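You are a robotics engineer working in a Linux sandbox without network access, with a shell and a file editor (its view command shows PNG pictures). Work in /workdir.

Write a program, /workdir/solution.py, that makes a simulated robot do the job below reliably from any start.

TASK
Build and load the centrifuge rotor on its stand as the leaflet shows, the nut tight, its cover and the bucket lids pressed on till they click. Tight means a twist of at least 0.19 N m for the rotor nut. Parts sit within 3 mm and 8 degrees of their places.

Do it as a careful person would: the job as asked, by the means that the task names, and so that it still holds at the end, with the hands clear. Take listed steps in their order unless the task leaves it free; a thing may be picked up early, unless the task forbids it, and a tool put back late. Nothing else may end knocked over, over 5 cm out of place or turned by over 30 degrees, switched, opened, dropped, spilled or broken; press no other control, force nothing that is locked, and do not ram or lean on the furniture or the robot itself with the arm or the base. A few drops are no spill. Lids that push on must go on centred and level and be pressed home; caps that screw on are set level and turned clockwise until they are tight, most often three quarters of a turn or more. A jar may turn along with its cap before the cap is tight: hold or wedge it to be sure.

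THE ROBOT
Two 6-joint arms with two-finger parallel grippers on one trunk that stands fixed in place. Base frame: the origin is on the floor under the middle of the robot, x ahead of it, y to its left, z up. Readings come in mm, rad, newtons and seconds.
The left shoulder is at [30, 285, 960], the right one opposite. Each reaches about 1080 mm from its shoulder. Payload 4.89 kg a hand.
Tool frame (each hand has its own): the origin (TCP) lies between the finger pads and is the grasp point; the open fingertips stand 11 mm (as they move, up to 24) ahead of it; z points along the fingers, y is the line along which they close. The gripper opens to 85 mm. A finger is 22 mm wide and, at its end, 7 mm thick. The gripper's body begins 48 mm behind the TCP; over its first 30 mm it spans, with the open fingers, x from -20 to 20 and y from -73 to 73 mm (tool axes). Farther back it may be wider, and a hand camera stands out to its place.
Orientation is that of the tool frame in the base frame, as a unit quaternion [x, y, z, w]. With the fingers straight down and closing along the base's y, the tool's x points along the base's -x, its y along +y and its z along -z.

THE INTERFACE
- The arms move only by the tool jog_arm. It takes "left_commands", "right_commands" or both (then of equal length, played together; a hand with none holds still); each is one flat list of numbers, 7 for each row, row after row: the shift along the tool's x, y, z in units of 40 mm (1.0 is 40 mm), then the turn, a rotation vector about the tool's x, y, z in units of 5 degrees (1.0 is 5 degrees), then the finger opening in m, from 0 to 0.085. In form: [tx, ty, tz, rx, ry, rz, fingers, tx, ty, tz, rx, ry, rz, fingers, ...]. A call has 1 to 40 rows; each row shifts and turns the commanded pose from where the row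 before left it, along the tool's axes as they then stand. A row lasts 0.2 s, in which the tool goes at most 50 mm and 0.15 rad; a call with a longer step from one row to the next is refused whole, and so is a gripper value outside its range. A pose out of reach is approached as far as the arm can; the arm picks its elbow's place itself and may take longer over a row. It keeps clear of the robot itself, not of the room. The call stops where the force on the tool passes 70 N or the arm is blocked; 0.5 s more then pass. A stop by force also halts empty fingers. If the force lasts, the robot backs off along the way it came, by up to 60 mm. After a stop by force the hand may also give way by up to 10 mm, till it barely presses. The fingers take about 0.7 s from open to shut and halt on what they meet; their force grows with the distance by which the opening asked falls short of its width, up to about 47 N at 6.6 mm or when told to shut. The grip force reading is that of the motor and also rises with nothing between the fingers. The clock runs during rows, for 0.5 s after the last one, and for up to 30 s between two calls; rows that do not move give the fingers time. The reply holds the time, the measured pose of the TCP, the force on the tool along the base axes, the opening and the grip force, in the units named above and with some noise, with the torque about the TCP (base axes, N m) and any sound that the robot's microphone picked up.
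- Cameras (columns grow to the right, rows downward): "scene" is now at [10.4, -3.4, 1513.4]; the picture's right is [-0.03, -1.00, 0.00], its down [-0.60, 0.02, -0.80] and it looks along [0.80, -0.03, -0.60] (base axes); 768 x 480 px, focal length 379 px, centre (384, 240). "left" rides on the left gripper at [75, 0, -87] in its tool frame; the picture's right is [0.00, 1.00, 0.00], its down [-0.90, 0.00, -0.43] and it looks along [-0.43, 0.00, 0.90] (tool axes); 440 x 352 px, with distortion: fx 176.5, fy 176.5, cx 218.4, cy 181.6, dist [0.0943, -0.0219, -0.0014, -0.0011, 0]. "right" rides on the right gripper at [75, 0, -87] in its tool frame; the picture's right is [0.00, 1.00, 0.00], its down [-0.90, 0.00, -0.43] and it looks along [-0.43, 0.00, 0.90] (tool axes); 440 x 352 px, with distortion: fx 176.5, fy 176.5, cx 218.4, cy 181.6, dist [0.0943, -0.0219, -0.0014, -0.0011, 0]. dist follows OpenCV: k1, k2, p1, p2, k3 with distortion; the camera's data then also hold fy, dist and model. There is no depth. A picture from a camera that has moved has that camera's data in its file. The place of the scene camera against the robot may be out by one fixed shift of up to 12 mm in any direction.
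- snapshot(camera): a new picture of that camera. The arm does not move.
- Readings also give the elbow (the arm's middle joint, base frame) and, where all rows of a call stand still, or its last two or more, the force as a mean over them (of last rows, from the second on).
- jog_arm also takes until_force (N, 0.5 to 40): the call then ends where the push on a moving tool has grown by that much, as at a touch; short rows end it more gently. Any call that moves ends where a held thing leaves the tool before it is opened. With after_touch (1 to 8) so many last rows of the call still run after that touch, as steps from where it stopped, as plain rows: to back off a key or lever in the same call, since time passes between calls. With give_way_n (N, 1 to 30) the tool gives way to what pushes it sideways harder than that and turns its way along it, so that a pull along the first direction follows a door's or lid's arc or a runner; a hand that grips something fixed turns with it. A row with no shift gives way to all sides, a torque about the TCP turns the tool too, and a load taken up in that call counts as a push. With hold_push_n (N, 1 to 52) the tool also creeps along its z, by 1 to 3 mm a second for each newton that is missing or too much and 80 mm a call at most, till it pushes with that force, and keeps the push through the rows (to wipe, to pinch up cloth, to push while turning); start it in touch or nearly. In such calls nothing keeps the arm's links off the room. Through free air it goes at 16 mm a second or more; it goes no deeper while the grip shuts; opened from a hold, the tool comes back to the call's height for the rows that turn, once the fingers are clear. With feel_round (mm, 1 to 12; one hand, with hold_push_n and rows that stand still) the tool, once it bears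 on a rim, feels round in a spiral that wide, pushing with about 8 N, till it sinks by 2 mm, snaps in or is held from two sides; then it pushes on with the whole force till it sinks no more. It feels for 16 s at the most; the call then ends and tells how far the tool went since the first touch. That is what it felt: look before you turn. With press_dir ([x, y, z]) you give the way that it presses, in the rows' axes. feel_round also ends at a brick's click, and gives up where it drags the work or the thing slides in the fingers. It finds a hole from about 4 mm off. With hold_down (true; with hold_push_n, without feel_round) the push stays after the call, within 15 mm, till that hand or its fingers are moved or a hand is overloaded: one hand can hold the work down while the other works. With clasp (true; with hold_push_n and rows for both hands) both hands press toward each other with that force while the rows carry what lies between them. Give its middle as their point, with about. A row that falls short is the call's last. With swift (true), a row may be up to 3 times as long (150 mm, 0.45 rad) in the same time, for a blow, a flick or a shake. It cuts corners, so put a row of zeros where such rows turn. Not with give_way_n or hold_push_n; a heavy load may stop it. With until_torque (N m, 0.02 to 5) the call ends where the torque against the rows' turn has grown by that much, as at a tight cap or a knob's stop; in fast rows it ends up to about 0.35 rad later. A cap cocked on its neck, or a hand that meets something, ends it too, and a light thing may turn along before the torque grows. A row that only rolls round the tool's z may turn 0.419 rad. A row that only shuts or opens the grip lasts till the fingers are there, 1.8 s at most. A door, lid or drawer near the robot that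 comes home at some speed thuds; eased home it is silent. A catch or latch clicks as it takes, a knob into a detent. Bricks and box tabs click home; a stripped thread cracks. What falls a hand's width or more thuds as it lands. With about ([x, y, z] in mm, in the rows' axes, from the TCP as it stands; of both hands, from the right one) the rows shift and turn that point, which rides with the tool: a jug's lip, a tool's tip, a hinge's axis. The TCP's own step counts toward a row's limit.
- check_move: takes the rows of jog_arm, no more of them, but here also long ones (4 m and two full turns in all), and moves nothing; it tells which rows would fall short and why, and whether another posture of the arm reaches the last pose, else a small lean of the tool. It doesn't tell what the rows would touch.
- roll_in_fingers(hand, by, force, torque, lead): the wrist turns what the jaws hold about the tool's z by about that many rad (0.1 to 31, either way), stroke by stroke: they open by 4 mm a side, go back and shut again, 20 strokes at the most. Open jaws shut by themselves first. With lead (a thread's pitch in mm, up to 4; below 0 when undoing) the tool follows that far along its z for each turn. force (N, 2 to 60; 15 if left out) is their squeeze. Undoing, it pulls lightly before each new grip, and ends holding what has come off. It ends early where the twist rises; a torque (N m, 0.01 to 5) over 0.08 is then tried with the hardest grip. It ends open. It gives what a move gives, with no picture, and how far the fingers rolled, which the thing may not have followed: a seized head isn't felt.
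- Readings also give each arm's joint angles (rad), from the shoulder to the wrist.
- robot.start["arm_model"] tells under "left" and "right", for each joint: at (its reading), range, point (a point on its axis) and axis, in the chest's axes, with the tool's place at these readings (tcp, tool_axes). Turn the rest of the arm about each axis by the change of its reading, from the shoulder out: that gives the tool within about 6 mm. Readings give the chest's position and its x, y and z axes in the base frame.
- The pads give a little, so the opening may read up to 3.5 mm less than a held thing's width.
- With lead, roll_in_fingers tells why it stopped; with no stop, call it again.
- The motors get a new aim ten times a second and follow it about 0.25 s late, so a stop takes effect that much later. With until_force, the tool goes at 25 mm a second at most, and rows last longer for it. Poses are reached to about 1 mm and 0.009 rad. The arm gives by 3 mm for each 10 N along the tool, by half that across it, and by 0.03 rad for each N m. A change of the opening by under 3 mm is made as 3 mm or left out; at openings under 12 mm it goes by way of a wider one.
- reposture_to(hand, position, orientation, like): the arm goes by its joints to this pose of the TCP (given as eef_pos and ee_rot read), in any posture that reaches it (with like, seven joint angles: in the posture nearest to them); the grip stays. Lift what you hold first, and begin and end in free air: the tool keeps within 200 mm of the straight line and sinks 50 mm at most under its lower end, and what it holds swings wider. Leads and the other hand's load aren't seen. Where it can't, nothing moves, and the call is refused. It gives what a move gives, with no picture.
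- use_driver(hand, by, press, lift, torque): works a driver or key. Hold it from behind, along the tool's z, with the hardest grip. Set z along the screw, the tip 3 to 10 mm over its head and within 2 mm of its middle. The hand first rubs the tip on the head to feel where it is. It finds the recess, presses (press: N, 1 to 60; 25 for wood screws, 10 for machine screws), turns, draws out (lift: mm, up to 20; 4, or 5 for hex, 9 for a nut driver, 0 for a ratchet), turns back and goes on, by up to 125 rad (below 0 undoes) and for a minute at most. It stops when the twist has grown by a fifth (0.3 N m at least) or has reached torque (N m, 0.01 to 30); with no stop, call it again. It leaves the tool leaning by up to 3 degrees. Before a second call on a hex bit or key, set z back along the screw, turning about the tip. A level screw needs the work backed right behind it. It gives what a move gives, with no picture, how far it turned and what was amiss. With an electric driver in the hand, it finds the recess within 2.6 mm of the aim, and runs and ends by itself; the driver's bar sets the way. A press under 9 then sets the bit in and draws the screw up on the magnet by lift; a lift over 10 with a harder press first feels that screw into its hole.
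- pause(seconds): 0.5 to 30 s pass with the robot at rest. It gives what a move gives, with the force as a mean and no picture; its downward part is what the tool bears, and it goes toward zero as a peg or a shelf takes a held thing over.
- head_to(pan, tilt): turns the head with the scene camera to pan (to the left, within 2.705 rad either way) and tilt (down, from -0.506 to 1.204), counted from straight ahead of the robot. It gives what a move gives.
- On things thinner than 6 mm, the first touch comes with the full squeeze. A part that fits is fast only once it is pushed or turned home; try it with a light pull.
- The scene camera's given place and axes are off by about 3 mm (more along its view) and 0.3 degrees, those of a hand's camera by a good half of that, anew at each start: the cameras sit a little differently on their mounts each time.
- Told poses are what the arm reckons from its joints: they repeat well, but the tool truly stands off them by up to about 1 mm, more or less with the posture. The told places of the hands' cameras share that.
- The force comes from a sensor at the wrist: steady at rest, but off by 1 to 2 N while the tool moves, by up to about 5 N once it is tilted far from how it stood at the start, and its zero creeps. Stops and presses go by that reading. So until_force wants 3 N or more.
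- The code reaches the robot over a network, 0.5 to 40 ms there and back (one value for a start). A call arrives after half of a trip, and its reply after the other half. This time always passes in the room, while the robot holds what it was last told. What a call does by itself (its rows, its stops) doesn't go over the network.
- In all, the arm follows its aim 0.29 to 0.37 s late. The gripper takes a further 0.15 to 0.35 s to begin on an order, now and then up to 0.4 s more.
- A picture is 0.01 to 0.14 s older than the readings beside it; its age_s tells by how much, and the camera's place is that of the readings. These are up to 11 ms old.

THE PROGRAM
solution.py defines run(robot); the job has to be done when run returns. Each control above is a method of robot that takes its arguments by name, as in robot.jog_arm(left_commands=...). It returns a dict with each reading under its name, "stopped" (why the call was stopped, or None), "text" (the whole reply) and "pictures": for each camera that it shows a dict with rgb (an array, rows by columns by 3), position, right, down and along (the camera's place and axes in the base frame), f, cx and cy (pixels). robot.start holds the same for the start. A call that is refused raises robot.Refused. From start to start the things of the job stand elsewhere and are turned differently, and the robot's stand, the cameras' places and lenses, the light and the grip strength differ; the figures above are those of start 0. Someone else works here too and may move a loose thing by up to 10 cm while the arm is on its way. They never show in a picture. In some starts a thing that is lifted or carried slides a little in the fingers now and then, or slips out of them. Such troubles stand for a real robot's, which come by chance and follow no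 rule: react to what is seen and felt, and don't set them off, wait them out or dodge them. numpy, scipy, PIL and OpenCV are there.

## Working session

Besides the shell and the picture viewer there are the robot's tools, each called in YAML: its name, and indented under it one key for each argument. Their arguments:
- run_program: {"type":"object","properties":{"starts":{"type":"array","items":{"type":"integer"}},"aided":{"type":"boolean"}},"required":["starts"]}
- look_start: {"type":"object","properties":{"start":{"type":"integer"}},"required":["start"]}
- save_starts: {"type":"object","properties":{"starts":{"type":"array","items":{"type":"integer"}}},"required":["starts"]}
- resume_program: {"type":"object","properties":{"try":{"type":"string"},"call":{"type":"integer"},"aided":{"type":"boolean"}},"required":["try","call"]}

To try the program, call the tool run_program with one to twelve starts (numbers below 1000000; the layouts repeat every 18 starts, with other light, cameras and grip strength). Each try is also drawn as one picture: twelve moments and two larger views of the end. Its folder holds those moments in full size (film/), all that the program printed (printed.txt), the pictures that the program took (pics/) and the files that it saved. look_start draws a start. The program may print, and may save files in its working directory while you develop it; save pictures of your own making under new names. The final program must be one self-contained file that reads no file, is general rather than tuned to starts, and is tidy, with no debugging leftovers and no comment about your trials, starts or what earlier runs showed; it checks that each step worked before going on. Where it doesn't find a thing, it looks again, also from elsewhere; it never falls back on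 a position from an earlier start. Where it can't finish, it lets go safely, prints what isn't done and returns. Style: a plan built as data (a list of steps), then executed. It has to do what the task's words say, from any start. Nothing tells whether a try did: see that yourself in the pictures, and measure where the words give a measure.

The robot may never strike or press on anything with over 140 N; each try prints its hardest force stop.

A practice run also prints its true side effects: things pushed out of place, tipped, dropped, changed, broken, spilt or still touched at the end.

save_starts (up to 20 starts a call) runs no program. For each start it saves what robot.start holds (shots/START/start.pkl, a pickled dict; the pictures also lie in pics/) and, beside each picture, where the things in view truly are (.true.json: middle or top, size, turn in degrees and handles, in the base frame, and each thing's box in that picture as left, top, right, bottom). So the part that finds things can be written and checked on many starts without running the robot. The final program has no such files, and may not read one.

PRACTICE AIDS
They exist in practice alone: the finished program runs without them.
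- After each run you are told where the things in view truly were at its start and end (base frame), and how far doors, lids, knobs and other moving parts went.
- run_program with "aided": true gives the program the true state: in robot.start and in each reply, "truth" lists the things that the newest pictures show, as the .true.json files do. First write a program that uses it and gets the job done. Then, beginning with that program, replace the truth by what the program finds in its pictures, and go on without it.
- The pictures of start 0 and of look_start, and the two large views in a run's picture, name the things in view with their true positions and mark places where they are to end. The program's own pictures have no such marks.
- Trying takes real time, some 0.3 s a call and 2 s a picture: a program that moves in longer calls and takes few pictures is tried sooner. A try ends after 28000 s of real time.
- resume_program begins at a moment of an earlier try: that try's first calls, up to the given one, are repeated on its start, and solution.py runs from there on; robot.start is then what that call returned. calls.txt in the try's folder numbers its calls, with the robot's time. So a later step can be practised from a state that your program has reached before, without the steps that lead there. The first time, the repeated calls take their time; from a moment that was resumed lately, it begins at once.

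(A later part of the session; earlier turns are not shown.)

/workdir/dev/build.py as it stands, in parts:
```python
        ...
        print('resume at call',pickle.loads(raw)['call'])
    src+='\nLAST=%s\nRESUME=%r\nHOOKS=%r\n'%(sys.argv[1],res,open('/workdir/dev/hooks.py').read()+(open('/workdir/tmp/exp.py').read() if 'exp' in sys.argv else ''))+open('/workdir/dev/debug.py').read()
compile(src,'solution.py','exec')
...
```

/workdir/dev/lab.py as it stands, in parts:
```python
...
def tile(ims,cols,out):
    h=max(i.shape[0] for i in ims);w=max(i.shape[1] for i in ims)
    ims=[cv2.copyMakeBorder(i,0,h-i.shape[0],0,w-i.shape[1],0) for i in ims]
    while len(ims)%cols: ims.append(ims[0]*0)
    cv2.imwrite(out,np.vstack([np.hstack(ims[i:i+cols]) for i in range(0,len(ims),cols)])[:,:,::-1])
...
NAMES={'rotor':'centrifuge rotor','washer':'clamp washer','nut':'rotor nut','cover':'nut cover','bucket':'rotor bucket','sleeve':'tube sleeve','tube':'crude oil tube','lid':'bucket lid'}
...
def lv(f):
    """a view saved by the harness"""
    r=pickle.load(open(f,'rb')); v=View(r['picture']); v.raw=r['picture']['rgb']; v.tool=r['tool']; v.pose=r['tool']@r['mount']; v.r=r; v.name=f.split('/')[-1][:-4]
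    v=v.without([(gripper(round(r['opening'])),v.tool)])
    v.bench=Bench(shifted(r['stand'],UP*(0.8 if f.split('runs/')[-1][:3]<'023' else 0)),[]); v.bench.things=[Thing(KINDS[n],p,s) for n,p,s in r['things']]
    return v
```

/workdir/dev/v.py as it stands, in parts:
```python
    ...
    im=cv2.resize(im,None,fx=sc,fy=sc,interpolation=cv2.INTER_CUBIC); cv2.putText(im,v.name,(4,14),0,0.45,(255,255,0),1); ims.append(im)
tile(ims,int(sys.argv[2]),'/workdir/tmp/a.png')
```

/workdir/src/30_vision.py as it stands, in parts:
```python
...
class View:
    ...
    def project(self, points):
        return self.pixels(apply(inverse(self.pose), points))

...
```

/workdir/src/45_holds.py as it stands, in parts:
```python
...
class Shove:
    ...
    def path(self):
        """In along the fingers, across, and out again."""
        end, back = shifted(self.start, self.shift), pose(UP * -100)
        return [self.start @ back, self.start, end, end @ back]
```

run_program:
  starts: [18,19,20,21,22,23,24,25]
  aided: true

```text
start 18: the program ran to its end; ended at 3332 s after 1160 calls; force stops 0; side effects: none; picture: runs/030_start18/film.png
truly, at the start (base frame, mm): centrifuge rotor middle [693.0, 324.0, 916.0], turned -81.0 degrees; clamp washer middle [697.0, 80.0, 903.0], turned -97.0 degrees; rotor bucket middle [967.0, -128.0, 939.0], turned -112.0 degrees; tube sleeve middle [868.0, -181.0, 923.0], turned -119.0 degrees; crude oil tube middle [854.0, 449.0, 956.0], turned -67.0 degrees; rotor bucket middle [977.0, -231.0, 939.0], turned -100.0 degrees; tube sleeve middle [789.0, -131.0, 923.0], turned -98.0 degrees; crude oil tube middle [876.0, 397.0, 956.0], turned -67.0 degrees; rotor bucket middle [931.0, -310.0, 939.0], turned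 -95.0 degrees; tube sleeve middle [823.0, -263.0, 923.0], turned -91.0 degrees; crude oil tube middle [898.0, 346.0, 956.0], turned -67.0 degrees; rotor bucket middle [847.0, -429.0, 939.0], turned -113.0 degrees; tube sleeve middle [746.0, -260.0, 923.0], turned -100.0 degrees; crude oil tube middle [920.0, 295.0, 956.0], turned -67.0 degrees; rotor nut middle [736.0, 168.0, 910.0], turned -83.0 degrees; nut cover middle [717.0, -48.0, 906.0], turned -66.0 degrees
truly, at the end (base frame, mm): centrifuge rotor middle [820.0, 50.0, 982.0], turned -92.0 degrees; clamp washer middle [820.0, 50.0, 1001.0], turned -99.0 degrees; rotor bucket middle [822.0, 116.0, 961.0], turned -93.0 degrees; tube sleeve middle [753.0, 53.0, 985.0], turned -70.0 degrees; crude oil tube middle [815.0, -16.0, 979.0], turned -88.0 degrees; rotor bucket middle [754.0, 53.0, 961.0], turned 177.0 degrees; tube sleeve middle [816.0, -16.0, 985.0], turned -161.0 degrees; crude oil tube middle [1002.0, 193.0, 914.0], turned 176.0 degrees; rotor bucket middle [885.0, 48.0, 961.0], turned -2.0 degrees; tube sleeve middle [821.0, 116.0, 985.0], turned -49.0 degrees; crude oil tube middle [821.0, 116.0, 979.0], turned 141.0 degrees; rotor bucket middle [816.0, -16.0, 961.0], turned -93.0 degrees; tube sleeve middle [885.0, 48.0, 985.0], turned -36.0 degrees; crude oil tube middle [884.0, 48.0, 979.0], turned -80.0 degrees; rotor nut middle [820.0, 50.0, 1015.0], turned -96.0 degrees; nut cover middle [820.0, 50.0, 1025.0], turned -39.0 degrees
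[1158 3317s] GAVEUP 15 the tube could not be fitted

start 19: the program ran to its end; ended at 1274 s after 277 calls; force stops 0; side effects: none; picture: runs/030_start19/film.png
truly, at the start (base frame, mm): centrifuge rotor middle [665.0, 289.0, 916.0], turned -86.0 degrees; clamp washer middle [606.0, 89.0, 903.0], turned -59.0 degrees; rotor bucket middle [880.0, -78.0, 939.0], turned -86.0 degrees; tube sleeve middle [822.0, -144.0, 923.0], turned -68.0 degrees; crude oil tube middle [847.0, 357.0, 956.0], turned -73.0 degrees; rotor bucket middle [877.0, -214.0, 939.0], turned -91.0 degrees; tube sleeve middle [791.0, -206.0, 923.0], turned -90.0 degrees; crude oil tube middle [863.0, 303.0, 956.0], turned -73.0 degrees; rotor bucket middle [973.0, -292.0, 939.0], turned -92.0 degrees; tube sleeve middle [825.0, -284.0, 923.0], turned -83.0 degrees; crude oil tube middle [879.0, 250.0, 956.0], turned -73.0 degrees; rotor bucket middle [929.0, -365.0, 939.0], turned -101.0 degrees; tube sleeve middle [827.0, -428.0, 923.0], turned -93.0 degrees; crude oil tube middle [896.0, 196.0, 956.0], turned -73.0 degrees; rotor nut middle [696.0, 68.0, 910.0], turned -68.0 degrees; nut cover middle [583.0, 10.0, 906.0], turned -92.0 degrees
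truly, at the end (base frame, mm): centrifuge rotor middle [820.0, 50.0, 982.0], turned -90.0 degrees; clamp washer middle [820.0, 50.0, 1001.0], turned -51.0 degrees; rotor bucket middle [751.0, -91.0, 939.0], turned -40.0 degrees; tube sleeve middle [822.0, -144.0, 923.0], turned -68.0 degrees; crude oil tube middle [847.0, 357.0, 956.0], turned -73.0 degrees; rotor bucket middle [877.0, -214.0, 939.0], turned -91.0 degrees; tube sleeve middle [791.0, -206.0, 923.0], turned -90.0 degrees; crude oil tube middle [863.0, 303.0, 956.0], turned -73.0 degrees; rotor bucket middle [973.0, -292.0, 939.0], turned -92.0 degrees; tube sleeve middle [825.0, -284.0, 923.0], turned -83.0 degrees; crude oil tube middle [879.0, 250.0, 956.0], turned -73.0 degrees; rotor bucket middle [929.0, -365.0, 939.0], turned -101.0 degrees; tube sleeve middle [827.0, -428.0, 923.0], turned -93.0 degrees; crude oil tube middle [896.0, 196.0, 956.0], turned -73.0 degrees; rotor nut middle [770.0, 57.0, 920.0], turned -57.0 degrees; nut cover middle [583.0, 10.0, 906.0], turned -92.0 degrees
[275 1262s] GAVEUP 2 the nut could not be fitted

start 20: the program ran to its end; ended at 1708 s after 648 calls; force stops 0; side effects: none; picture: runs/030_start20/film.png
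truly, at the start (base frame, mm): centrifuge rotor middle [691.0, 295.0, 916.0], turned -85.0 degrees; clamp washer middle [755.0, 165.0, 903.0], turned -90.0 degrees; rotor bucket middle [928.0, -133.0, 939.0], turned -121.0 degrees; tube sleeve middle [827.0, -141.0, 923.0], turned -84.0 degrees; crude oil tube middle [862.0, 414.0, 956.0], turned -79.0 degrees; rotor bucket middle [854.0, -237.0, 939.0], turned -89.0 degrees; tube sleeve middle [766.0, -184.0, 923.0], turned -93.0 degrees; crude oil tube middle [872.0, 359.0, 956.0], turned -79.0 degrees; rotor bucket middle [977.0, -269.0, 939.0], turned -98.0 degrees; tube sleeve middle [706.0, -313.0, 923.0], turned -111.0 degrees; crude oil tube middle [883.0, 304.0, 956.0], turned -79.0 degrees; rotor bucket middle [860.0, -342.0, 939.0], turned -122.0 degrees; tube sleeve middle [728.0, -413.0, 923.0], turned -103.0 degrees; crude oil tube middle [893.0, 249.0, 956.0], turned -79.0 degrees; rotor nut middle [594.0, 56.0, 910.0], turned -110.0 degrees; nut cover middle [621.0, -84.0, 906.0], turned -89.0 degrees
truly, at the end (base frame, mm): 
[641 1687s] GAVEUP 3 the cover could not be fitted

start 21: the program ran to its end; ended at 1552 s after 487 calls; force stops 0; side effects: cf cover on the floor; picture: runs/030_start21/film.png
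truly, at the start (base frame, mm): centrifuge rotor middle [710.0, 344.0, 916.0], turned -73.0 degrees; clamp washer middle [686.0, 159.0, 903.0], turned -124.0 degrees; rotor bucket middle [858.0, -100.0, 939.0], turned -106.0 degrees; tube sleeve middle [760.0, -139.0, 923.0], turned -99.0 degrees; crude oil tube middle [864.0, 390.0, 956.0], turned -64.0 degrees; rotor bucket middle [962.0, -198.0, 939.0], turned -69.0 degrees; tube sleeve middle [773.0, -226.0, 923.0], turned -94.0 degrees; crude oil tube middle [888.0, 339.0, 956.0], turned -64.0 degrees; rotor bucket middle [858.0, -215.0, 939.0], turned -107.0 degrees; tube sleeve middle [841.0, -300.0, 923.0], turned -63.0 degrees; crude oil tube middle [913.0, 289.0, 956.0], turned -64.0 degrees; rotor bucket middle [951.0, -410.0, 939.0], turned -122.0 degrees; tube sleeve middle [721.0, -417.0, 923.0], turned -101.0 degrees; crude oil tube middle [937.0, 238.0, 957.0], turned -64.0 degrees; rotor nut middle [647.0, 67.0, 910.0], turned -72.0 degrees; nut cover middle [661.0, -24.0, 906.0], turned -83.0 degrees
truly, at the end (base frame, mm): centrifuge rotor middle [820.0, 50.0, 982.0], turned -90.0 degrees; rotor bucket middle [858.0, -100.0, 939.0], turned -106.0 degrees; tube sleeve middle [760.0, -139.0, 923.0], turned -99.0 degrees; crude oil tube middle [864.0, 390.0, 956.0], turned -64.0 degrees; rotor bucket middle [962.0, -198.0, 939.0], turned -69.0 degrees; tube sleeve middle [773.0, -226.0, 923.0], turned -94.0 degrees; crude oil tube middle [888.0, 339.0, 956.0], turned -64.0 degrees; rotor bucket middle [858.0, -215.0, 939.0], turned -107.0 degrees; tube sleeve middle [841.0, -300.0, 923.0], turned -63.0 degrees; crude oil tube middle [913.0, 289.0, 956.0], turned -64.0 degrees; rotor bucket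 middle [951.0, -410.0, 939.0], turned -122.0 degrees; tube sleeve middle [721.0, -417.0, 923.0], turned -101.0 degrees; crude oil tube middle [937.0, 238.0, 957.0], turned -64.0 degrees; rotor nut middle [820.0, 50.0, 1015.0], turned 84.0 degrees; bucket lid middle [659.0, -103.0, 924.0], turned -111.0 degrees; bucket lid middle [690.0, -193.0, 924.0], turned -77.0 degrees
[485 1541s] GAVEUP 3 the cover could not be fitted

start 22: the program ran to its end; ended at 1586 s after 445 calls; force stops 0; side effects: cf cover on the floor; picture: runs/030_start22/film.png
truly, at the start (base frame, mm): centrifuge rotor middle [717.0, 297.0, 916.0], turned -92.0 degrees; clamp washer middle [745.0, 175.0, 903.0], turned -118.0 degrees; rotor bucket middle [865.0, -116.0, 939.0], turned -62.0 degrees; tube sleeve middle [780.0, -128.0, 923.0], turned -84.0 degrees; crude oil tube middle [941.0, 349.0, 956.0], turned -116.0 degrees; rotor bucket middle [883.0, -205.0, 939.0], turned -88.0 degrees; tube sleeve middle [773.0, -228.0, 923.0], turned -57.0 degrees; crude oil tube middle [917.0, 299.0, 956.0], turned -116.0 degrees; rotor bucket middle [884.0, -290.0, 939.0], turned -90.0 degrees; tube sleeve middle [771.0, -299.0, 923.0], turned -103.0 degrees; crude oil tube middle [893.0, 248.0, 956.0], turned -116.0 degrees; rotor bucket middle [892.0, -425.0, 939.0], turned -93.0 degrees; tube sleeve middle [796.0, -374.0, 923.0], turned -111.0 degrees; crude oil tube middle [869.0, 198.0, 956.0], turned -116.0 degrees; rotor nut middle [638.0, 45.0, 910.0], turned -111.0 degrees; nut cover middle [703.0, 51.0, 906.0], turned -77.0 degrees
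truly, at the end (base frame, mm): centrifuge rotor middle [820.0, 50.0, 982.0], turned -91.0 degrees; rotor bucket middle [865.0, -116.0, 939.0], turned -62.0 degrees; tube sleeve middle [780.0, -128.0, 923.0], turned -84.0 degrees; crude oil tube middle [941.0, 349.0, 956.0], turned -116.0 degrees; rotor bucket middle [883.0, -205.0, 939.0], turned -88.0 degrees; tube sleeve middle [773.0, -228.0, 923.0], turned -57.0 degrees; crude oil tube middle [917.0, 299.0, 956.0], turned -116.0 degrees; rotor bucket middle [884.0, -290.0, 939.0], turned -90.0 degrees; tube sleeve middle [771.0, -299.0, 923.0], turned -103.0 degrees; crude oil tube middle [893.0, 248.0, 956.0], turned -116.0 degrees; rotor bucket middle [892.0, -425.0, 939.0], turned -93.0 degrees; tube sleeve middle [796.0, -374.0, 923.0], turned -111.0 degrees; crude oil tube middle [869.0, 198.0, 956.0], turned -116.0 degrees; rotor nut middle [820.0, 50.0, 1015.0], turned -7.0 degrees; bucket lid middle [690.0, -118.0, 924.0], turned -100.0 degrees; bucket lid middle [692.0, -199.0, 924.0], turned -118.0 degrees
[443 1578s] GAVEUP 3 the cover could not be fitted

start 23: the program ran to its end; ended at 2121 s after 729 calls; force stops 0; side effects: cf sleeve2 on the floor; picture: runs/030_start23/film.png
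truly, at the start (base frame, mm): centrifuge rotor middle [692.0, 346.0, 916.0], turned -95.0 degrees; clamp washer middle [596.0, 53.0, 903.0], turned -58.0 degrees; rotor bucket middle [894.0, -113.0, 939.0], turned -107.0 degrees; tube sleeve middle [761.0, -116.0, 923.0], turned -55.0 degrees; crude oil tube middle [901.0, 451.0, 956.0], turned -112.0 degrees; rotor bucket middle [859.0, -224.0, 939.0], turned -102.0 degrees; tube sleeve middle [749.0, -224.0, 923.0], turned -105.0 degrees; crude oil tube middle [881.0, 399.0, 956.0], turned -112.0 degrees; rotor bucket middle [963.0, -207.0, 939.0], turned -117.0 degrees; tube sleeve middle [760.0, -301.0, 923.0], turned -77.0 degrees; crude oil tube middle [860.0, 347.0, 956.0], turned -112.0 degrees; rotor bucket middle [969.0, -394.0, 939.0], turned -94.0 degrees; tube sleeve middle [766.0, -394.0, 923.0], turned -122.0 degrees; crude oil tube middle [840.0, 295.0, 956.0], turned -112.0 degrees; rotor nut middle [672.0, 179.0, 910.0], turned -62.0 degrees; nut cover middle [627.0, -41.0, 906.0], turned -58.0 degrees
truly, at the end (base frame, mm): centrifuge rotor middle [820.0, 50.0, 982.0], turned -92.0 degrees; rotor bucket middle [886.0, 47.0, 961.0], turned 178.0 degrees; tube sleeve middle [885.0, 47.0, 985.0], turned -30.0 degrees; crude oil tube middle [901.0, 451.0, 956.0], turned -112.0 degrees; rotor bucket middle [818.0, -15.0, 961.0], turned -93.0 degrees; tube sleeve middle [361.0, 866.0, 19.0], turned 51.0 degrees; crude oil tube middle [881.0, 399.0, 956.0], turned -112.0 degrees; rotor bucket middle [823.0, 117.0, 961.0], turned -92.0 degrees; tube sleeve middle [823.0, 116.0, 985.0], turned -134.0 degrees; crude oil tube middle [860.0, 347.0, 956.0], turned -112.0 degrees; rotor bucket middle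 [754.0, 53.0, 961.0], turned -2.0 degrees; tube sleeve middle [817.0, -15.0, 985.0], turned -96.0 degrees; crude oil tube middle [840.0, 295.0, 956.0], turned -112.0 degrees; rotor nut middle [820.0, 50.0, 1015.0], turned -71.0 degrees; nut cover middle [820.0, 50.0, 1025.0], turned -47.0 degrees; bucket lid middle [614.0, -131.0, 924.0], turned -73.0 degrees
[727 2114s] GAVEUP 11 the sleeve could not be fitted

start 24: the program ran to its end; ended at 2633 s after 643 calls; force stops 0; side effects: none; picture: runs/030_start24/film.png
truly, at the start (base frame, mm): centrifuge rotor middle [697.0, 346.0, 916.0], turned -101.0 degrees; clamp washer middle [670.0, 140.0, 903.0], turned -124.0 degrees; rotor bucket middle [865.0, -95.0, 939.0], turned -57.0 degrees; tube sleeve middle [712.0, -121.0, 923.0], turned -66.0 degrees; crude oil tube middle [932.0, 395.0, 956.0], turned -110.0 degrees; rotor bucket middle [859.0, -190.0, 939.0], turned -101.0 degrees; tube sleeve middle [780.0, -230.0, 923.0], turned -88.0 degrees; crude oil tube middle [913.0, 342.0, 956.0], turned -110.0 degrees; rotor bucket middle [868.0, -278.0, 939.0], turned -101.0 degrees; tube sleeve middle [773.0, -297.0, 923.0], turned -58.0 degrees; crude oil tube middle [895.0, 289.0, 956.0], turned -110.0 degrees; rotor bucket middle [982.0, -385.0, 939.0], turned -106.0 degrees; tube sleeve middle [749.0, -412.0, 923.0], turned -65.0 degrees; crude oil tube middle [876.0, 237.0, 956.0], turned -110.0 degrees; rotor nut middle [594.0, 44.0, 910.0], turned -106.0 degrees; nut cover middle [620.0, -18.0, 906.0], turned -89.0 degrees
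truly, at the end (base frame, mm): centrifuge rotor middle [820.0, 50.0, 982.0], turned -87.0 degrees; clamp washer middle [820.0, 50.0, 1001.0], turned -132.0 degrees; rotor bucket middle [875.0, -2.0, 953.0], turned -24.0 degrees; tube sleeve middle [712.0, -121.0, 923.0], turned -66.0 degrees; crude oil tube middle [932.0, 395.0, 956.0], turned -110.0 degrees; rotor bucket middle [816.0, 116.0, 961.0], turned 94.0 degrees; tube sleeve middle [780.0, -230.0, 923.0], turned -88.0 degrees; crude oil tube middle [913.0, 342.0, 956.0], turned -110.0 degrees; rotor bucket middle [885.0, 55.0, 961.0], turned 4.0 degrees; tube sleeve middle [773.0, -297.0, 923.0], turned -58.0 degrees; crude oil tube middle [895.0, 289.0, 956.0], turned -110.0 degrees; rotor bucket middle [824.0, -16.0, 961.0], turned -87.0 degrees; tube sleeve middle [749.0, -412.0, 923.0], turned -65.0 degrees; crude oil tube middle [876.0, 237.0, 956.0], turned -110.0 degrees; rotor nut middle [820.0, 50.0, 1015.0], turned 126.0 degrees; nut cover middle [820.0, 50.0, 1025.0], turned -79.0 degrees
[641 2623s] GAVEUP 7 the bucket could not be fitted

start 25: the program ran to its end; ended at 1623 s after 616 calls; force stops 0; side effects: none; picture: runs/030_start25/film.png
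truly, at the start (base frame, mm): centrifuge rotor middle [703.0, 262.0, 916.0], turned -93.0 degrees; clamp washer middle [590.0, 84.0, 903.0], turned -78.0 degrees; rotor bucket middle [876.0, -138.0, 939.0], turned -71.0 degrees; tube sleeve middle [727.0, -137.0, 923.0], turned -84.0 degrees; crude oil tube middle [930.0, 411.0, 956.0], turned -117.0 degrees; rotor bucket middle [892.0, -208.0, 939.0], turned -93.0 degrees; tube sleeve middle [732.0, -220.0, 923.0], turned -81.0 degrees; crude oil tube middle [905.0, 361.0, 956.0], turned -117.0 degrees; rotor bucket middle [861.0, -300.0, 939.0], turned -111.0 degrees; tube sleeve middle [808.0, -210.0, 923.0], turned -84.0 degrees; crude oil tube middle [879.0, 311.0, 956.0], turned -117.0 degrees; rotor bucket middle [957.0, -312.0, 939.0], turned -109.0 degrees; tube sleeve middle [853.0, -397.0, 923.0], turned -127.0 degrees; crude oil tube middle [854.0, 261.0, 956.0], turned -117.0 degrees; rotor nut middle [690.0, -1.0, 910.0], turned -96.0 degrees; nut cover middle [612.0, -22.0, 906.0], turned -53.0 degrees
truly, at the end (base frame, mm): centrifuge rotor middle [820.0, 50.0, 982.0], turned -89.0 degrees; clamp washer middle [820.0, 50.0, 1001.0], turned -77.0 degrees; rotor bucket middle [820.0, 116.0, 961.0], turned -89.0 degrees; tube sleeve middle [820.0, -16.0, 985.0], turned -70.0 degrees; rotor bucket middle [753.0, 50.0, 961.0], turned 1.0 degrees; crude oil tube middle [819.0, -17.0, 979.0], turned -137.0 degrees; rotor bucket middle [820.0, -16.0, 961.0], turned -90.0 degrees; rotor nut middle [820.0, 50.0, 1015.0], turned -103.0 degrees; nut cover middle [820.0, 50.0, 1025.0], turned -43.0 degrees; bucket lid middle [886.0, 51.0, 1014.0], turned -89.0 degrees; bucket lid middle [820.0, -16.0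, 1014.0], turned -177.0 degrees; bucket lid middle [820.0, 116.0, 1014.0], turned 20.0 degrees; bucket lid middle [753.0, 50.0, 1014.0], turned 155.0 degrees
[616 1623s] END
```

```bash
cd /workdir; for d in runs/030_*; do echo == $d; grep -E "DROPPED|LANDED|RECOVERED|GAVEUP|SHOVE" $d/log.txt | cut -c1-150 | awk '!/SHOVE/ || n++<4'; done
```

```text
== runs/030_start18
[70 150s] DROPPED nut R 130 [-46.67  65.71 128.59]
[73 154s] LANDED nut [-24.0, 112.0, 14.0] 90 143.00
[91 216s] LANDED nut [-47.0, 104.0, 10.0] 180 -179.00
[121 362s] LANDED nut [-174.0, 139.0, 14.0] 90 -90.00
[135 397s] LANDED nut [-174.0, 140.0, 10.0] 0 -87.00
[153 582s] LANDED nut [0.0, 0.0, 115.0] 0 -96.00
[153 582s] RECOVERED 2 nut 451
[193 709s] DROPPED cover R 45 [ -0.47  -0.39 166.89]
[196 713s] LANDED cover [-38.0, -37.0, 94.0] 0 -68.00
[223 764s] LANDED cover [0.0, 0.0, 125.0] 0 -39.00
[223 764s] RECOVERED 3 cover 182
[238 797s] DROPPED bucket R 60 [ 64.03  -0.79 189.79]
[241 802s] LANDED bucket [46.0, -70.0, 32.0] 91 -13.00
[259 861s] LANDED bucket [-176.0, 8.0, 23.0] 90 22.00
[275 908s] LANDED bucket [-174.0, 1.0, 39.0] 0 7.00
[292 946s] LANDED bucket [66.0, -3.0, 60.0] 0 -2.00
[292 946s] RECOVERED 4 bucket 182
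[305 977s] DROPPED bucket R 60 [  1.43  64.31 212.59]
[308 982s] LANDED bucket [-116.0, 290.0, 23.0] 90 -107.00
[339 1103s] LANDED bucket [-175.0, 350.0, 39.0] 0 -11.00
[357 1143s] LANDED bucket [2.0, 66.0, 60.0] 0 -94.00
[357 1143s] RECOVERED 5 bucket 197
[371 1180s] DROPPED bucket R 110 [   1.73 -127.29  168.69]
[374 1184s] LANDED bucket [53.0, -132.0, 23.0] 90 87.00
[394 1248s] LANDED bucket [-173.0, -36.0, 23.0] 90 136.00
[409 1292s] LANDED bucket [-175.0, 279.0, 39.0] 0 -3.00
[426 1333s] LANDED bucket [-3.0, -65.0, 61.0] 1 -93.00
[426 1333s] RECOVERED 6 bucket 190
[440 1370s] DROPPED bucket R 130 [-13.17 -63.99 201.99]
[443 1375s] LANDED bucket [128.0, -269.0, 23.0] 90 88.00
[468 1460s] LANDED bucket [-175.0, -34.0, 23.0] 90 135.00
[483 1505s] LANDED bucket [-174.0, 280.0, 39.0] 0 -142.00
[502 1547s] LANDED bucket [-66.0, 2.0, 61.0] 0 177.00
[502 1547s] RECOVERED 7 bucket 214
[514 1571s] DROPPED sleeve R 75 [ 45.13 -34.69 172.49]
[517 1576s] LANDED sleeve [89.0, -340.0, 19.0] 86 65.00
[533 1607s] LANDED sleeve [66.0, -3.0, 85.0] 0 -40.00
[533 1607s] RECOVERED 8 sleeve 60
[549 1651s] DROPPED sleeve R 130 [  0.53 -18.19 203.79]
[552 1656s] LANDED sleeve [89.0, -340.0, 19.0] 86 65.00
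[552 1656s] LANDED sleeve [-96.0, -162.0, 19.0] 86 96.00
[578 1726s] LANDED sleeve [-167.0, -41.0, 19.0] 86 -67.00
[592 1766s] LANDED sleeve [-174.0, -35.0, 23.0] 0 -59.00
[607 1790s] LANDED sleeve [2.0, 66.0, 85.0] 0 -53.00
[607 1790s] RECOVERED 9 sleeve 183
[620 1823s] DROPPED sleeve R 60 [ -3.97 -66.89 171.59]
[623 1827s] LANDED sleeve [-27.0, -123.0, 19.0] 86 106.00
[641 1874s] LANDED sleeve [-140.0, -559.0, 19.0] 86 110.00
[664 1918s] LANDED sleeve [-3.0, -66.0, 85.0] 0 -164.00
[664 1918s] RECOVERED 10 sleeve 128
[689 1981s] DROPPED sleeve R 60 [-82.97  -2.99 171.49]
[692 1985s] LANDED sleeve [-145.0, -16.0, 19.0] 86 -100.00
[712 2043s] LANDED sleeve [-175.0, -35.0, 23.0] 0 -68.00
[728 2067s] LANDED sleeve [-67.0, 3.0, 85.0] 0 -70.00
[728 2067s] RECOVERED 11 sleeve 149
[740 2098s] DROPPED tube R 90 [ 67.73  36.71 236.19]
[743 2102s] LANDED tube [-78.0, 133.0, 14.0] 89 18.00
[769 2165s] LANDED tube [65.0, -2.0, 79.0] 1 -79.00
[769 2165s] RECOVERED 12 tube 98
[780 2187s] DROPPED tube R 90 [ 15.33 104.91 236.39]
[783 2192s] LANDED tube [33.0, 116.0, 49.0] 27 -60.00
[791 2215s] LANDED tube [20.0, 169.0, 14.0] 89 -6.00
[808 2268s] LANDED tube [-168.0, 75.0, 14.0] 89 -135.00
[825 2309s] LANDED tube [4.0, 67.0, 79.0] 0 139.00
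[825 2309s] RECOVERED 13 tube 144
[837 2340s] DROPPED tube R 130 [  5.73  17.51 259.39]
[840 2346s] LANDED tube [182.0, 143.0, 14.0] 89 176.00
[876 2420s] LANDED tube [-5.0, -66.0, 79.0] 1 -88.00
[876 2420s] RECOVERED 14 tube 111
[878 2425s]  choose SHOVE tube [182. 143.  14.] 89 None
[918 2553s]  choose SHOVE tube [182. 143.  14.] 89 None
[958 2680s]  choose SHOVE tube [182. 143.  14.] 89 None
[998 2808s]  choose SHOVE tube [182. 143.  14.] 89 None
[1158 3317s] GAVEUP 15 the tube could not be fitted
== runs/030_start19
[77 164s] DROPPED nut R 45 [ -1.18   0.15 155.09]
[80 167s] LANDED nut [-50.0, 7.0, 20.0] 0 -57.00
[84 184s]  choose SHOVE nut [-49.   6.  20.] 0 None
[146 537s]  choose SHOVE nut [ 57. -70.  24.] 90 None
[158 577s]  choose SHOVE nut [ 57. -70.  24.] 90 ('right', None, 0, 15, array([ -0., -80.,   0.]))
[206 819s]  choose SHOVE nut [-50.   7.  20.] 0 None
[275 1262s] GAVEUP 2 the nut could not be fitted
== runs/030_start20
[66 165s] DROPPED washer R 75 [-17.26  28.61 153.25]
[69 170s] LANDED washer [-46.0, 90.0, 9.0] 24 -66.00
[71 173s]  choose SHOVE washer [-46.  90.   3.] 0 ('left', None, -15, 15, array([-92.,  92.,   0.]))
[79 218s] LANDED washer [29.0, 135.0, 3.0] 0 -67.00
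[95 247s] LANDED washer [-1.0, 0.0, 101.0] 0 -143.00
[95 247s] RECOVERED 1 washer 140
[106 267s] DROPPED nut R 60 [-18.96   0.41 156.75]
[116 313s]  choose SHOVE nut [-57. -43.  19.] 180 None
[128 370s]  choose SHOVE nut [-57. -43.  19.] 180 ('left', 3, -135, 60, array([-120.,   50.,    0.]))
[137 422s] LANDED nut [-100.0, -63.0, 14.0] 90 -91.00
[149 501s]  choose SHOVE nut [215. 176.  15.] 90 ('left', None, -60, 46, array([  0., 130.,   0.]))
[207 786s] LANDED nut [-102.0, -142.0, 14.0] 90 -136.00
[224 840s] LANDED nut [-175.0, -1.0, 10.0] 0 143.00
[241 1036s] LANDED nut [0.0, 0.0, 115.0] 0 140.00
[241 1036s] RECOVERED 2 nut 789
[253 1057s] DROPPED cover R 75 [-31.66 -20.19 166.35]
[272 1096s] LANDED cover [-174.0, -1.0, 7.0] 180 139.00
[465 1408s] LANDED cover [-175.0, 0.0, 7.0] 180 145.00
[526 1506s] LANDED cover [-175.0, -1.0, 7.0] 180 145.00
[641 1687s] GAVEUP 3 the cover could not be fitted
== runs/030_start21
[54 125s] DROPPED washer R 110 [-53.74  43.36 127.11]
[57 129s] LANDED washer [-112.0, 69.0, 3.0] 180 -119.00
[75 161s] LANDED washer [0.0, -1.0, 101.0] 180 -130.00
[75 161s] RECOVERED 1 washer 54
[88 181s] DROPPED nut R 45 [ -0.94  -1.14 155.41]
[91 185s] LANDED nut [-126.0, 171.0, 10.0] 180 62.00
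[113 272s] LANDED nut [-140.0, 178.0, 14.0] 90 90.00
[129 311s] LANDED nut [-140.0, 175.0, 10.0] 0 92.00
[147 498s] LANDED nut [0.0, 0.0, 115.0] 0 84.00
[147 498s] RECOVERED 2 nut 338
[197 636s] DROPPED cover R 75 [-32.54 -14.84 168.61]
[200 640s] LANDED cover [-1014.0, -444.0, -885.0] 90 -151.00
[485 1541s] GAVEUP 3 the cover could not be fitted
== runs/030_start22
[74 162s] DROPPED nut R 130 [-90.88  -2.48 128.66]
[77 166s] LANDED nut [-122.0, -54.0, 14.0] 90 122.00
[121 407s] LANDED nut [-175.0, 35.0, 14.0] 90 135.00
[135 448s] LANDED nut [-174.0, 34.0, 10.0] 0 -8.00
[153 643s] LANDED nut [0.0, 0.0, 115.0] 0 -7.00
[153 643s] RECOVERED 2 nut 499
[164 662s] DROPPED cover R 75 [-44.48   4.82 167.96]
[167 667s] LANDED cover [302.0, 194.0, -886.0] 90 -94.00
[443 1578s] GAVEUP 3 the cover could not be fitted
== runs/030_start23
[187 558s] DROPPED sleeve R 90 [ 41.92 -29.83 172.42]
[212 627s] LANDED sleeve [-171.0, -69.0, 19.0] 86 -177.00
[230 666s] LANDED sleeve [65.0, -2.0, 85.0] 0 -30.00
[230 666s] RECOVERED 8 sleeve 129
[241 689s] DROPPED sleeve R 90 [ -8.58  24.67 203.12]
[244 694s] LANDED sleeve [-14.0, -37.0, 115.0] 33 -28.00
[301 852s] LANDED sleeve [-94.0, -282.0, 19.0] 86 -74.00
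[301 852s] LANDED sleeve [-104.0, 53.0, 19.0] 86 19.00
[303 861s]  choose SHOVE sleeve [ -95. -282.   19.] 86 ('right', None, 15, 0, array([74., 31.,  0.]))
[310 898s] LANDED sleeve [-108.0, -286.0, 19.0] 86 -74.00
[329 942s] LANDED sleeve [3.0, 66.0, 85.0] 0 -134.00
[329 942s] RECOVERED 9 sleeve 277
[358 1013s] DROPPED sleeve R 45 [ -9.88 -71.03 173.02]
[361 1018s] LANDED sleeve [-459.0, 816.0, -881.0] 86 51.00
[415 1160s] LANDED sleeve [-3.0, -65.0, 85.0] 0 -96.00
[415 1160s] RECOVERED 10 sleeve 218
[727 2114s] GAVEUP 11 the sleeve could not be fitted
== runs/030_start24
[117 419s] DROPPED bucket R 45 [ 62.43 -14.91 190.1 ]
[120 424s] LANDED bucket [53.0, -52.0, 53.0] 22 -17.00
[195 727s] LANDED bucket [52.0, -54.0, 53.0] 21 -18.00
[195 727s] LANDED bucket [65.0, 0.0, 60.0] 1 -1.00
[195 727s] RECOVERED 4 bucket 347
[206 748s] DROPPED bucket R 90 [  7.03  24.69 231.5 ]
[209 754s] LANDED bucket [53.0, -54.0, 53.0] 20 -19.00
[209 754s] LANDED bucket [-23.0, -121.0, 22.0] 90 26.00
[270 1015s] LANDED bucket [52.0, -54.0, 53.0] 21 -19.00
[270 1015s] LANDED bucket [35.0, -159.0, 39.0] 0 38.00
[270 1015s]  choose SHOVE bucket [-30. -25.  31.] 90 None
[294 1105s] LANDED bucket [52.0, -55.0, 53.0] 20 -20.00
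[294 1105s] LANDED bucket [2.0, 66.0, 60.0] 1 89.00
[294 1105s] RECOVERED 5 bucket 378
[308 1141s] DROPPED bucket R 90 [  15.53 -104.91  187.5 ]
[311 1146s] LANDED bucket [52.0, -55.0, 53.0] 20 -20.00
[311 1146s] LANDED bucket [120.0, -207.0, 23.0] 90 -99.00
[372 1392s] LANDED bucket [-177.0, 141.0, 23.0] 90 -45.00
[386 1432s] LANDED bucket [-175.0, 139.0, 39.0] 0 -51.00
[386 1432s]  choose SHOVE bucket [ 16. -33.  31.] 90 None
[411 1514s] LANDED bucket [-3.0, -67.0, 61.0] 2 -93.00
[411 1514s] RECOVERED 6 bucket 409
[460 1741s]  choose SHOVE bucket [-36.  68.  31.] 90 ('left', None, -15, 0, array([-130.,    0.,    0.]))
[641 2623s] GAVEUP 7 the bucket could not be fitted
== runs/030_start25
[318 840s] DROPPED tube R 90 [-48.67  35.94 231.62]
[321 845s] LANDED tube [-123.0, 136.0, 14.0] 89 -106.00
[358 930s] LANDED tube [-68.0, -2.0, 79.0] 0 102.00
[358 930s] RECOVERED 15 tube 114
[370 964s] DROPPED lid R 130 [ 10.03 -55.36 191.52]
[413 1078s] RECOVERED 16 lid 148
[424 1104s] DROPPED lid R 110 [-25.17  10.44 189.92]
[488 1284s] RECOVERED 17 lid 206
[531 1408s] DROPPED lid R 45 [ -0.77 -66.16 189.72]
[571 1507s] RECOVERED 18 lid 224
[582 1532s] DROPPED lid R 110 [-85.47 -59.16 169.12]
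[614 1614s] RECOVERED 19 lid 107
```

```bash
cd /workdir && cat dev/lg.sh; awk '/^\[253 /{f=1} f' runs/030_start20/log.txt | grep -vE "jog_arm|  look" | cut -c1-330 | head -60
```

```text
#!/bin/bash
# lg.sh run [from-step [to-step]] : the log without free-air moves
f=$(ls -d /workdir/runs/$1*|head -1)/log.txt
awk -v a="${2:-0}" -v b="${3:-99}" '/\] STEP /{s=$4} s!=""&&s>=a&&s<=b' $f | grep -v '^ \|Traceback\|  look \| seen \|jog_arm . [0-9]* {} .*| *$' | sed 's/array//g; s/true-est/te/; s/np.float64//g; s/stopped in row \([0-9]*\) ([a-z]* hand): the force on the tool changed by as much as was asked/touch@\1/g; s/ T \[[^]]*\]//; s/, .press_dir.: \[[^]]*\]//; s/  */ /g' | cut -c1-${W:-190}
[253 1057s] DROPPED cover R 75 [-31.66 -20.19 166.35]
[253 1057s] TROUBLE cover: it has slipped out of the fingers
[254 1059s]     pause l 0 {'seconds': 1} [ 788.9   29.1 1066.2] F [-0.2  0.  -0.1] T [ 0.   -0.01 -0.02] o 0.00 | 
[256 1061s]  sight [-0.96 -0.01 -0.96] sup 0.00 rotor [0.9] ('cover', array([  0.02,   0.1 , 118.  ]), 'true-est [ -97.62   -9.38 -116.39] dyaw 0.0 tilt 179')
[258 1064s]  seen [('lid', [643.1, 189.9], 0, 0.89, 8.0, ''), ('sleeve', [826.1, -138.9], 0, 0.96, 4.6, '[ 0.88 -2.12 -0.06] dyaw 0.0 tilt 0'), ('lid', [697.3, -194.4], 0, 0.86, 10.1, ''), ('sleeve', [767.0, -185.5], 0, 0.87, 7.2, '[-1.05  1.47 -0.13] dyaw 0.0 tilt 0'), ('cover', [721.4, 40.0], 0, 1.0, 3.5, '[0.63 0.05 0.61] dya
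[258 1064s]  SURVEY [('l', [721.0, 40.0], 0, 1.0, 3.5)] missing False
[258 1064s]  choose left cover at [721.  40. 906.] tilt 0: h-10 l30 -> [646.  49. 900.] tilt 0 h-30 l30 merit 23.6
[260 1075s]  seen [('cover', [721.4, 39.9], 0, 0.96, 4.5, '[0.65 0.05 0.61] dyaw 0.0 tilt 179')]
[266 1084s]  grip [-0.55  0.14 -0.25] tilt 0.2 sup 1.00 33 true-est [-0.52 -0.12  0.27] dyaw 0.0 tilt 180
[270 1092s]  choose left cover at [646.  49. 906.] tilt 0: h-30 l3 -> [ 821.   49. 1018.] tilt 0 h-30 l3 merit 33.6
[272 1096s] LANDED cover [-174.0, -1.0, 7.0] 180 139.00
[272 1096s]  seen []
[272 1096s] TROUBLE cover: the cover is not where it was
[274 1100s]  seen [('lid', [642.9, 190.2], 0, 0.89, 8.0, ''), ('sleeve', [767.0, -185.5], 0, 0.87, 7.2, '[-1.05  1.47 -0.13] dyaw 0.0 tilt 0'), ('lid', [697.3, -194.4], 0, 0.86, 10.1, ''), ('sleeve', [826.2, -139.0], 0, 0.96, 4.6, '[ 0.79 -2.03 -0.04] dyaw 0.0 tilt 0'), ('cover', [644.8, 49.0], 0, 1.0, 3.8, '[1.2  0.01 0.59] dya
[274 1100s]  SURVEY [('l', [645.0, 49.0], 0, 1.0, 3.8)] missing False
[274 1100s]  choose left cover at [645.  49. 906.] tilt 0: h-50 l3 -> [ 821.   49. 1018.] tilt 0 h-30 l3 merit 33.0
[276 1108s]  seen [('cover', [645.7, 48.1], 0, 1.0, 4.7, '[0.28 0.88 0.39] dyaw 0.0 tilt 180')]
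[283 1118s]  grip [ 0.8   0.02 -0.06] tilt 0.2 sup 1.00 33 true-est [ 0.21  0.29 -0.54] dyaw 0.0 tilt 180
[285 1122s]  grip [ 1.05  0.11 -0.31] tilt 0.3 sup 1.00 33 true-est [-0.11 -0.17 -0.88] dyaw 0.0 tilt 180
[285 1122s]  sight [-0.73  0.14 -0.81] sup 0.80 rotor [0.3] None
[308 1157s]  lowered False 13.55
[310 1160s]  grip [ 0.93  0.08 -0.23] tilt 0.3 sup 1.00 33 true-est [ 0.24 -0.02 -0.32] dyaw 0.0 tilt 180
[310 1160s]  sight [-1.    0.27 -1.  ] sup 0.81 rotor [0.7] None
[333 1195s]  lowered False 13.55
[333 1195s] TROUBLE cover: it does not go onto its seat
[334 1197s]     pause l 0 {'seconds': 1} [ 817.7   50.6 1056.3] F [ 0.  -0.1 -0.2] T [ 0.07  0.03 -0.01] o 28.50 | 
[338 1206s]  choose left cover at [646.  48. 907.] tilt 0: h-50 l3 -> [ 821.   49. 1018.] tilt 0 h0 l3 merit 31.9
[340 1209s]  seen [('cover', [645.9, 48.2], 0, 1.0, 4.7, '[0.11 0.75 0.39] dyaw 0.0 tilt 180')]
[347 1219s]  grip [ 0.53  0.01 -0.17] tilt 0.4 sup 1.00 33 true-est [0.42 0.56 0.03] dyaw 0.0 tilt 180
[349 1223s]  grip [ 0.74  0.05 -0.32] tilt 0.6 sup 1.00 33 true-est [-0.12 -0.14 -0.11] dyaw 0.0 tilt 180
[349 1223s]  sight [-0.97  0.87 -0.86] sup 0.82 rotor [0.6] None
[371 1257s]  lowered False 13.42
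[373 1259s]  grip [ 0.72  0.05 -0.3 ] tilt 0.6 sup 1.00 33 true-est [ 0.35  0.11 -0.3 ] dyaw 0.0 tilt 180
[373 1259s]  sight [-1.16  0.49 -0.63] sup 0.83 rotor [0.7] None
[395 1293s]  lowered False 11.28
[395 1293s] TROUBLE cover: it does not go onto its seat
[396 1295s]     pause l 0 {'seconds': 1} [ 817.9   49.9 1054.2] F [0.2 0.  0.3] T [ 0.03  0.07 -0.03] o 28.50 | 
[400 1305s]  choose left cover at [646.  48. 907.] tilt 0: h-50 l3 -> [ 821.   49. 1018.] tilt 0 h-50 l3 merit 31.4
[400 1305s]  choose SHOVE cover [-175.   -1.    7.] 0 None
[402 1308s]  seen [('cover', [645.4, 49.8], 0, 1.0, 4.7, '[-0.4   0.17  0.41] dyaw 0.0 tilt 179')]
[408 1316s]  grip [0.38 0.05 0.42] tilt 0.2 sup 1.00 32 true-est [-0.36  0.15 -0.19] dyaw 0.0 tilt 180
[410 1320s]  grip [ 0.69 -0.03  0.22] tilt 0.5 sup 1.00 33 true-est [ 0.11  0.26 -0.87] dyaw 0.0 tilt 180
[410 1320s]  sight [-0.76 -0.4  -0.48] sup 0.82 rotor [0.6] None
[432 1354s]  lowered False 12.80
[434 1357s]  grip [ 0.73 -0.02  0.19] tilt 0.5 sup 1.00 33 true-est [ 0.31  0.03 -0.6 ] dyaw 0.0 tilt 180
[434 1357s]  sight [-1.01  0.03 -0.8 ] sup 0.81 rotor [0.9] None
[458 1393s]  lowered False 13.65
[458 1393s] TROUBLE cover: it does not go onto its seat
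[459 1395s]     pause l 0 {'seconds': 1} [ 818.1   50.9 1056.9] F [0.  0.4 0.3] T [-0.03  0.02 -0.03] o 28.20 | 
[463 1404s]  choose left cover at [645.  50. 907.] tilt 0: h-50 l3 -> [ 821.   49. 1018.] tilt 0 h20 l3 merit 30.4
[463 1404s]  choose SHOVE cover [-175.    1.    7.] 0 None
[465 1408s] LANDED cover [-175.0, 0.0, 7.0] 180 145.00
[465 1408s]  seen [('cover', [645.3, 49.2], 0, 1.0, 4.7, '[-0.3   0.77  0.4 ] dyaw 0.0 tilt 180')]
[471 1417s]  grip [ 0.04  0.02 -0.47] tilt 0.6 sup 1.00 34 true-est [0.14 0.76 0.41] dyaw 0.0 tilt 180
[473 1421s]  grip [ 0.09  0.03 -0.8 ] tilt 1.0 sup 1.00 33 true-est [ 0.19 -0.43 -0.82] dyaw 0.0 tilt 180
[473 1421s]  sight [-1.17  0.66 -0.63] sup 0.84 rotor [0.6] None
[495 1455s]  lowered False 13.59
[497 1457s]  grip [ 0.05  0.07 -0.8 ] tilt 1.0 sup 1.00 33 true-est [-0.04 -0.06 -0.32] dyaw 0.0 tilt 180
[497 1457s]  sight [-1.15  1.14 -0.68] sup 0.85 rotor [0.5] None
[519 1491s]  lowered False 13.24
```

```bash
cd /workdir && cat > tmp/w.py <<'E'
import sys; sys.path.insert(0,'/workdir/dev')
from lab import *
name=sys.argv[1]; sc=float(sys.argv[2]); ims=[]
for a in sys.argv[3:]:
    r,cs=a.split(':')
    for c in cs.split(','):
        v=lv(glob.glob('/workdir/runs/%s/v%04d.pkl'%(r,int(c)))[0])
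        for t in [t for t in v.r['truth'] if t['name']==NAMES[name]][:1]:
            p=v.project(np.array(t['centre'],float))
            M=np.array([[-sc,0,130+sc*p[0]],[0,-sc,130+sc*p[1]]],float)
            im=cv2.warpAffine(v.raw,M,(260,260),flags=cv2.INTER_CUBIC); cv2.putText(im,'%s %s tilt %s'%(r[4:],c,t['tilt']),(4,14),0,0.45,(255,255,0),1); ims.append(im)
tile(ims,5,'/workdir/tmp/a.png')
E
grep -B0 -E "look" runs/030_start20/log.txt | awk '{print $1}' | tr -d '[' | awk '$1>235&&$1<290' | tr '\n' ' '; python3 tmp/w.py cover 5 030_start20:243,245,251,256,258,260,266,272,274,276,283,285
```

```text
241 243 250 256 258 260 266 272 274 276 283 285 Traceback (most recent call last):
  File "/workdir/tmp/w.py", line 7, in <module>
    v=lv(glob.glob('/workdir/runs/%s/v%04d.pkl'%(r,int(c)))[0])
         ~~~~~~~~~~~~~~~~~~~~~~~~~~~~~~~~~~~~~~~~~~~~~~~~~~^^^
IndexError: list index out of range
```

View /workdir/tmp/a.png

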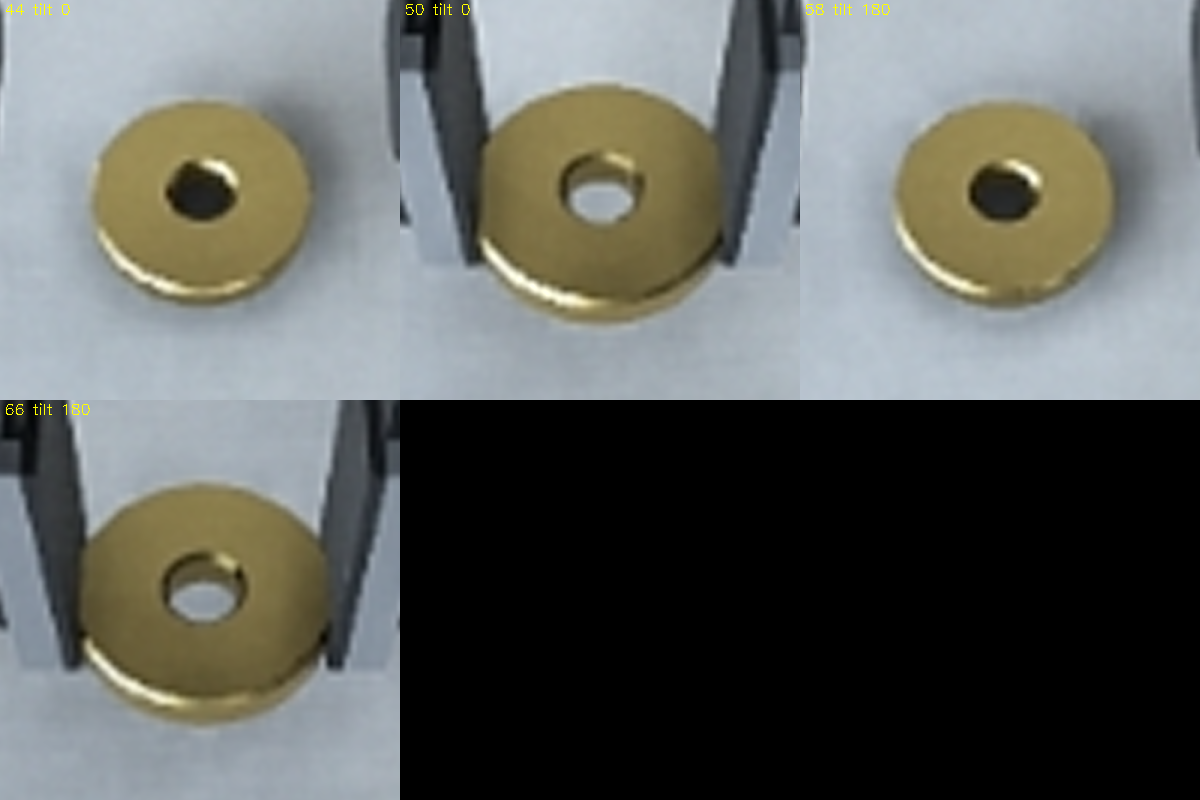

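```bash
cd /workdir && python3 tmp/w.py cover 5 030_start20:241,243,250,256,258,260,266,272,276,283
```

```text
(no output)
```

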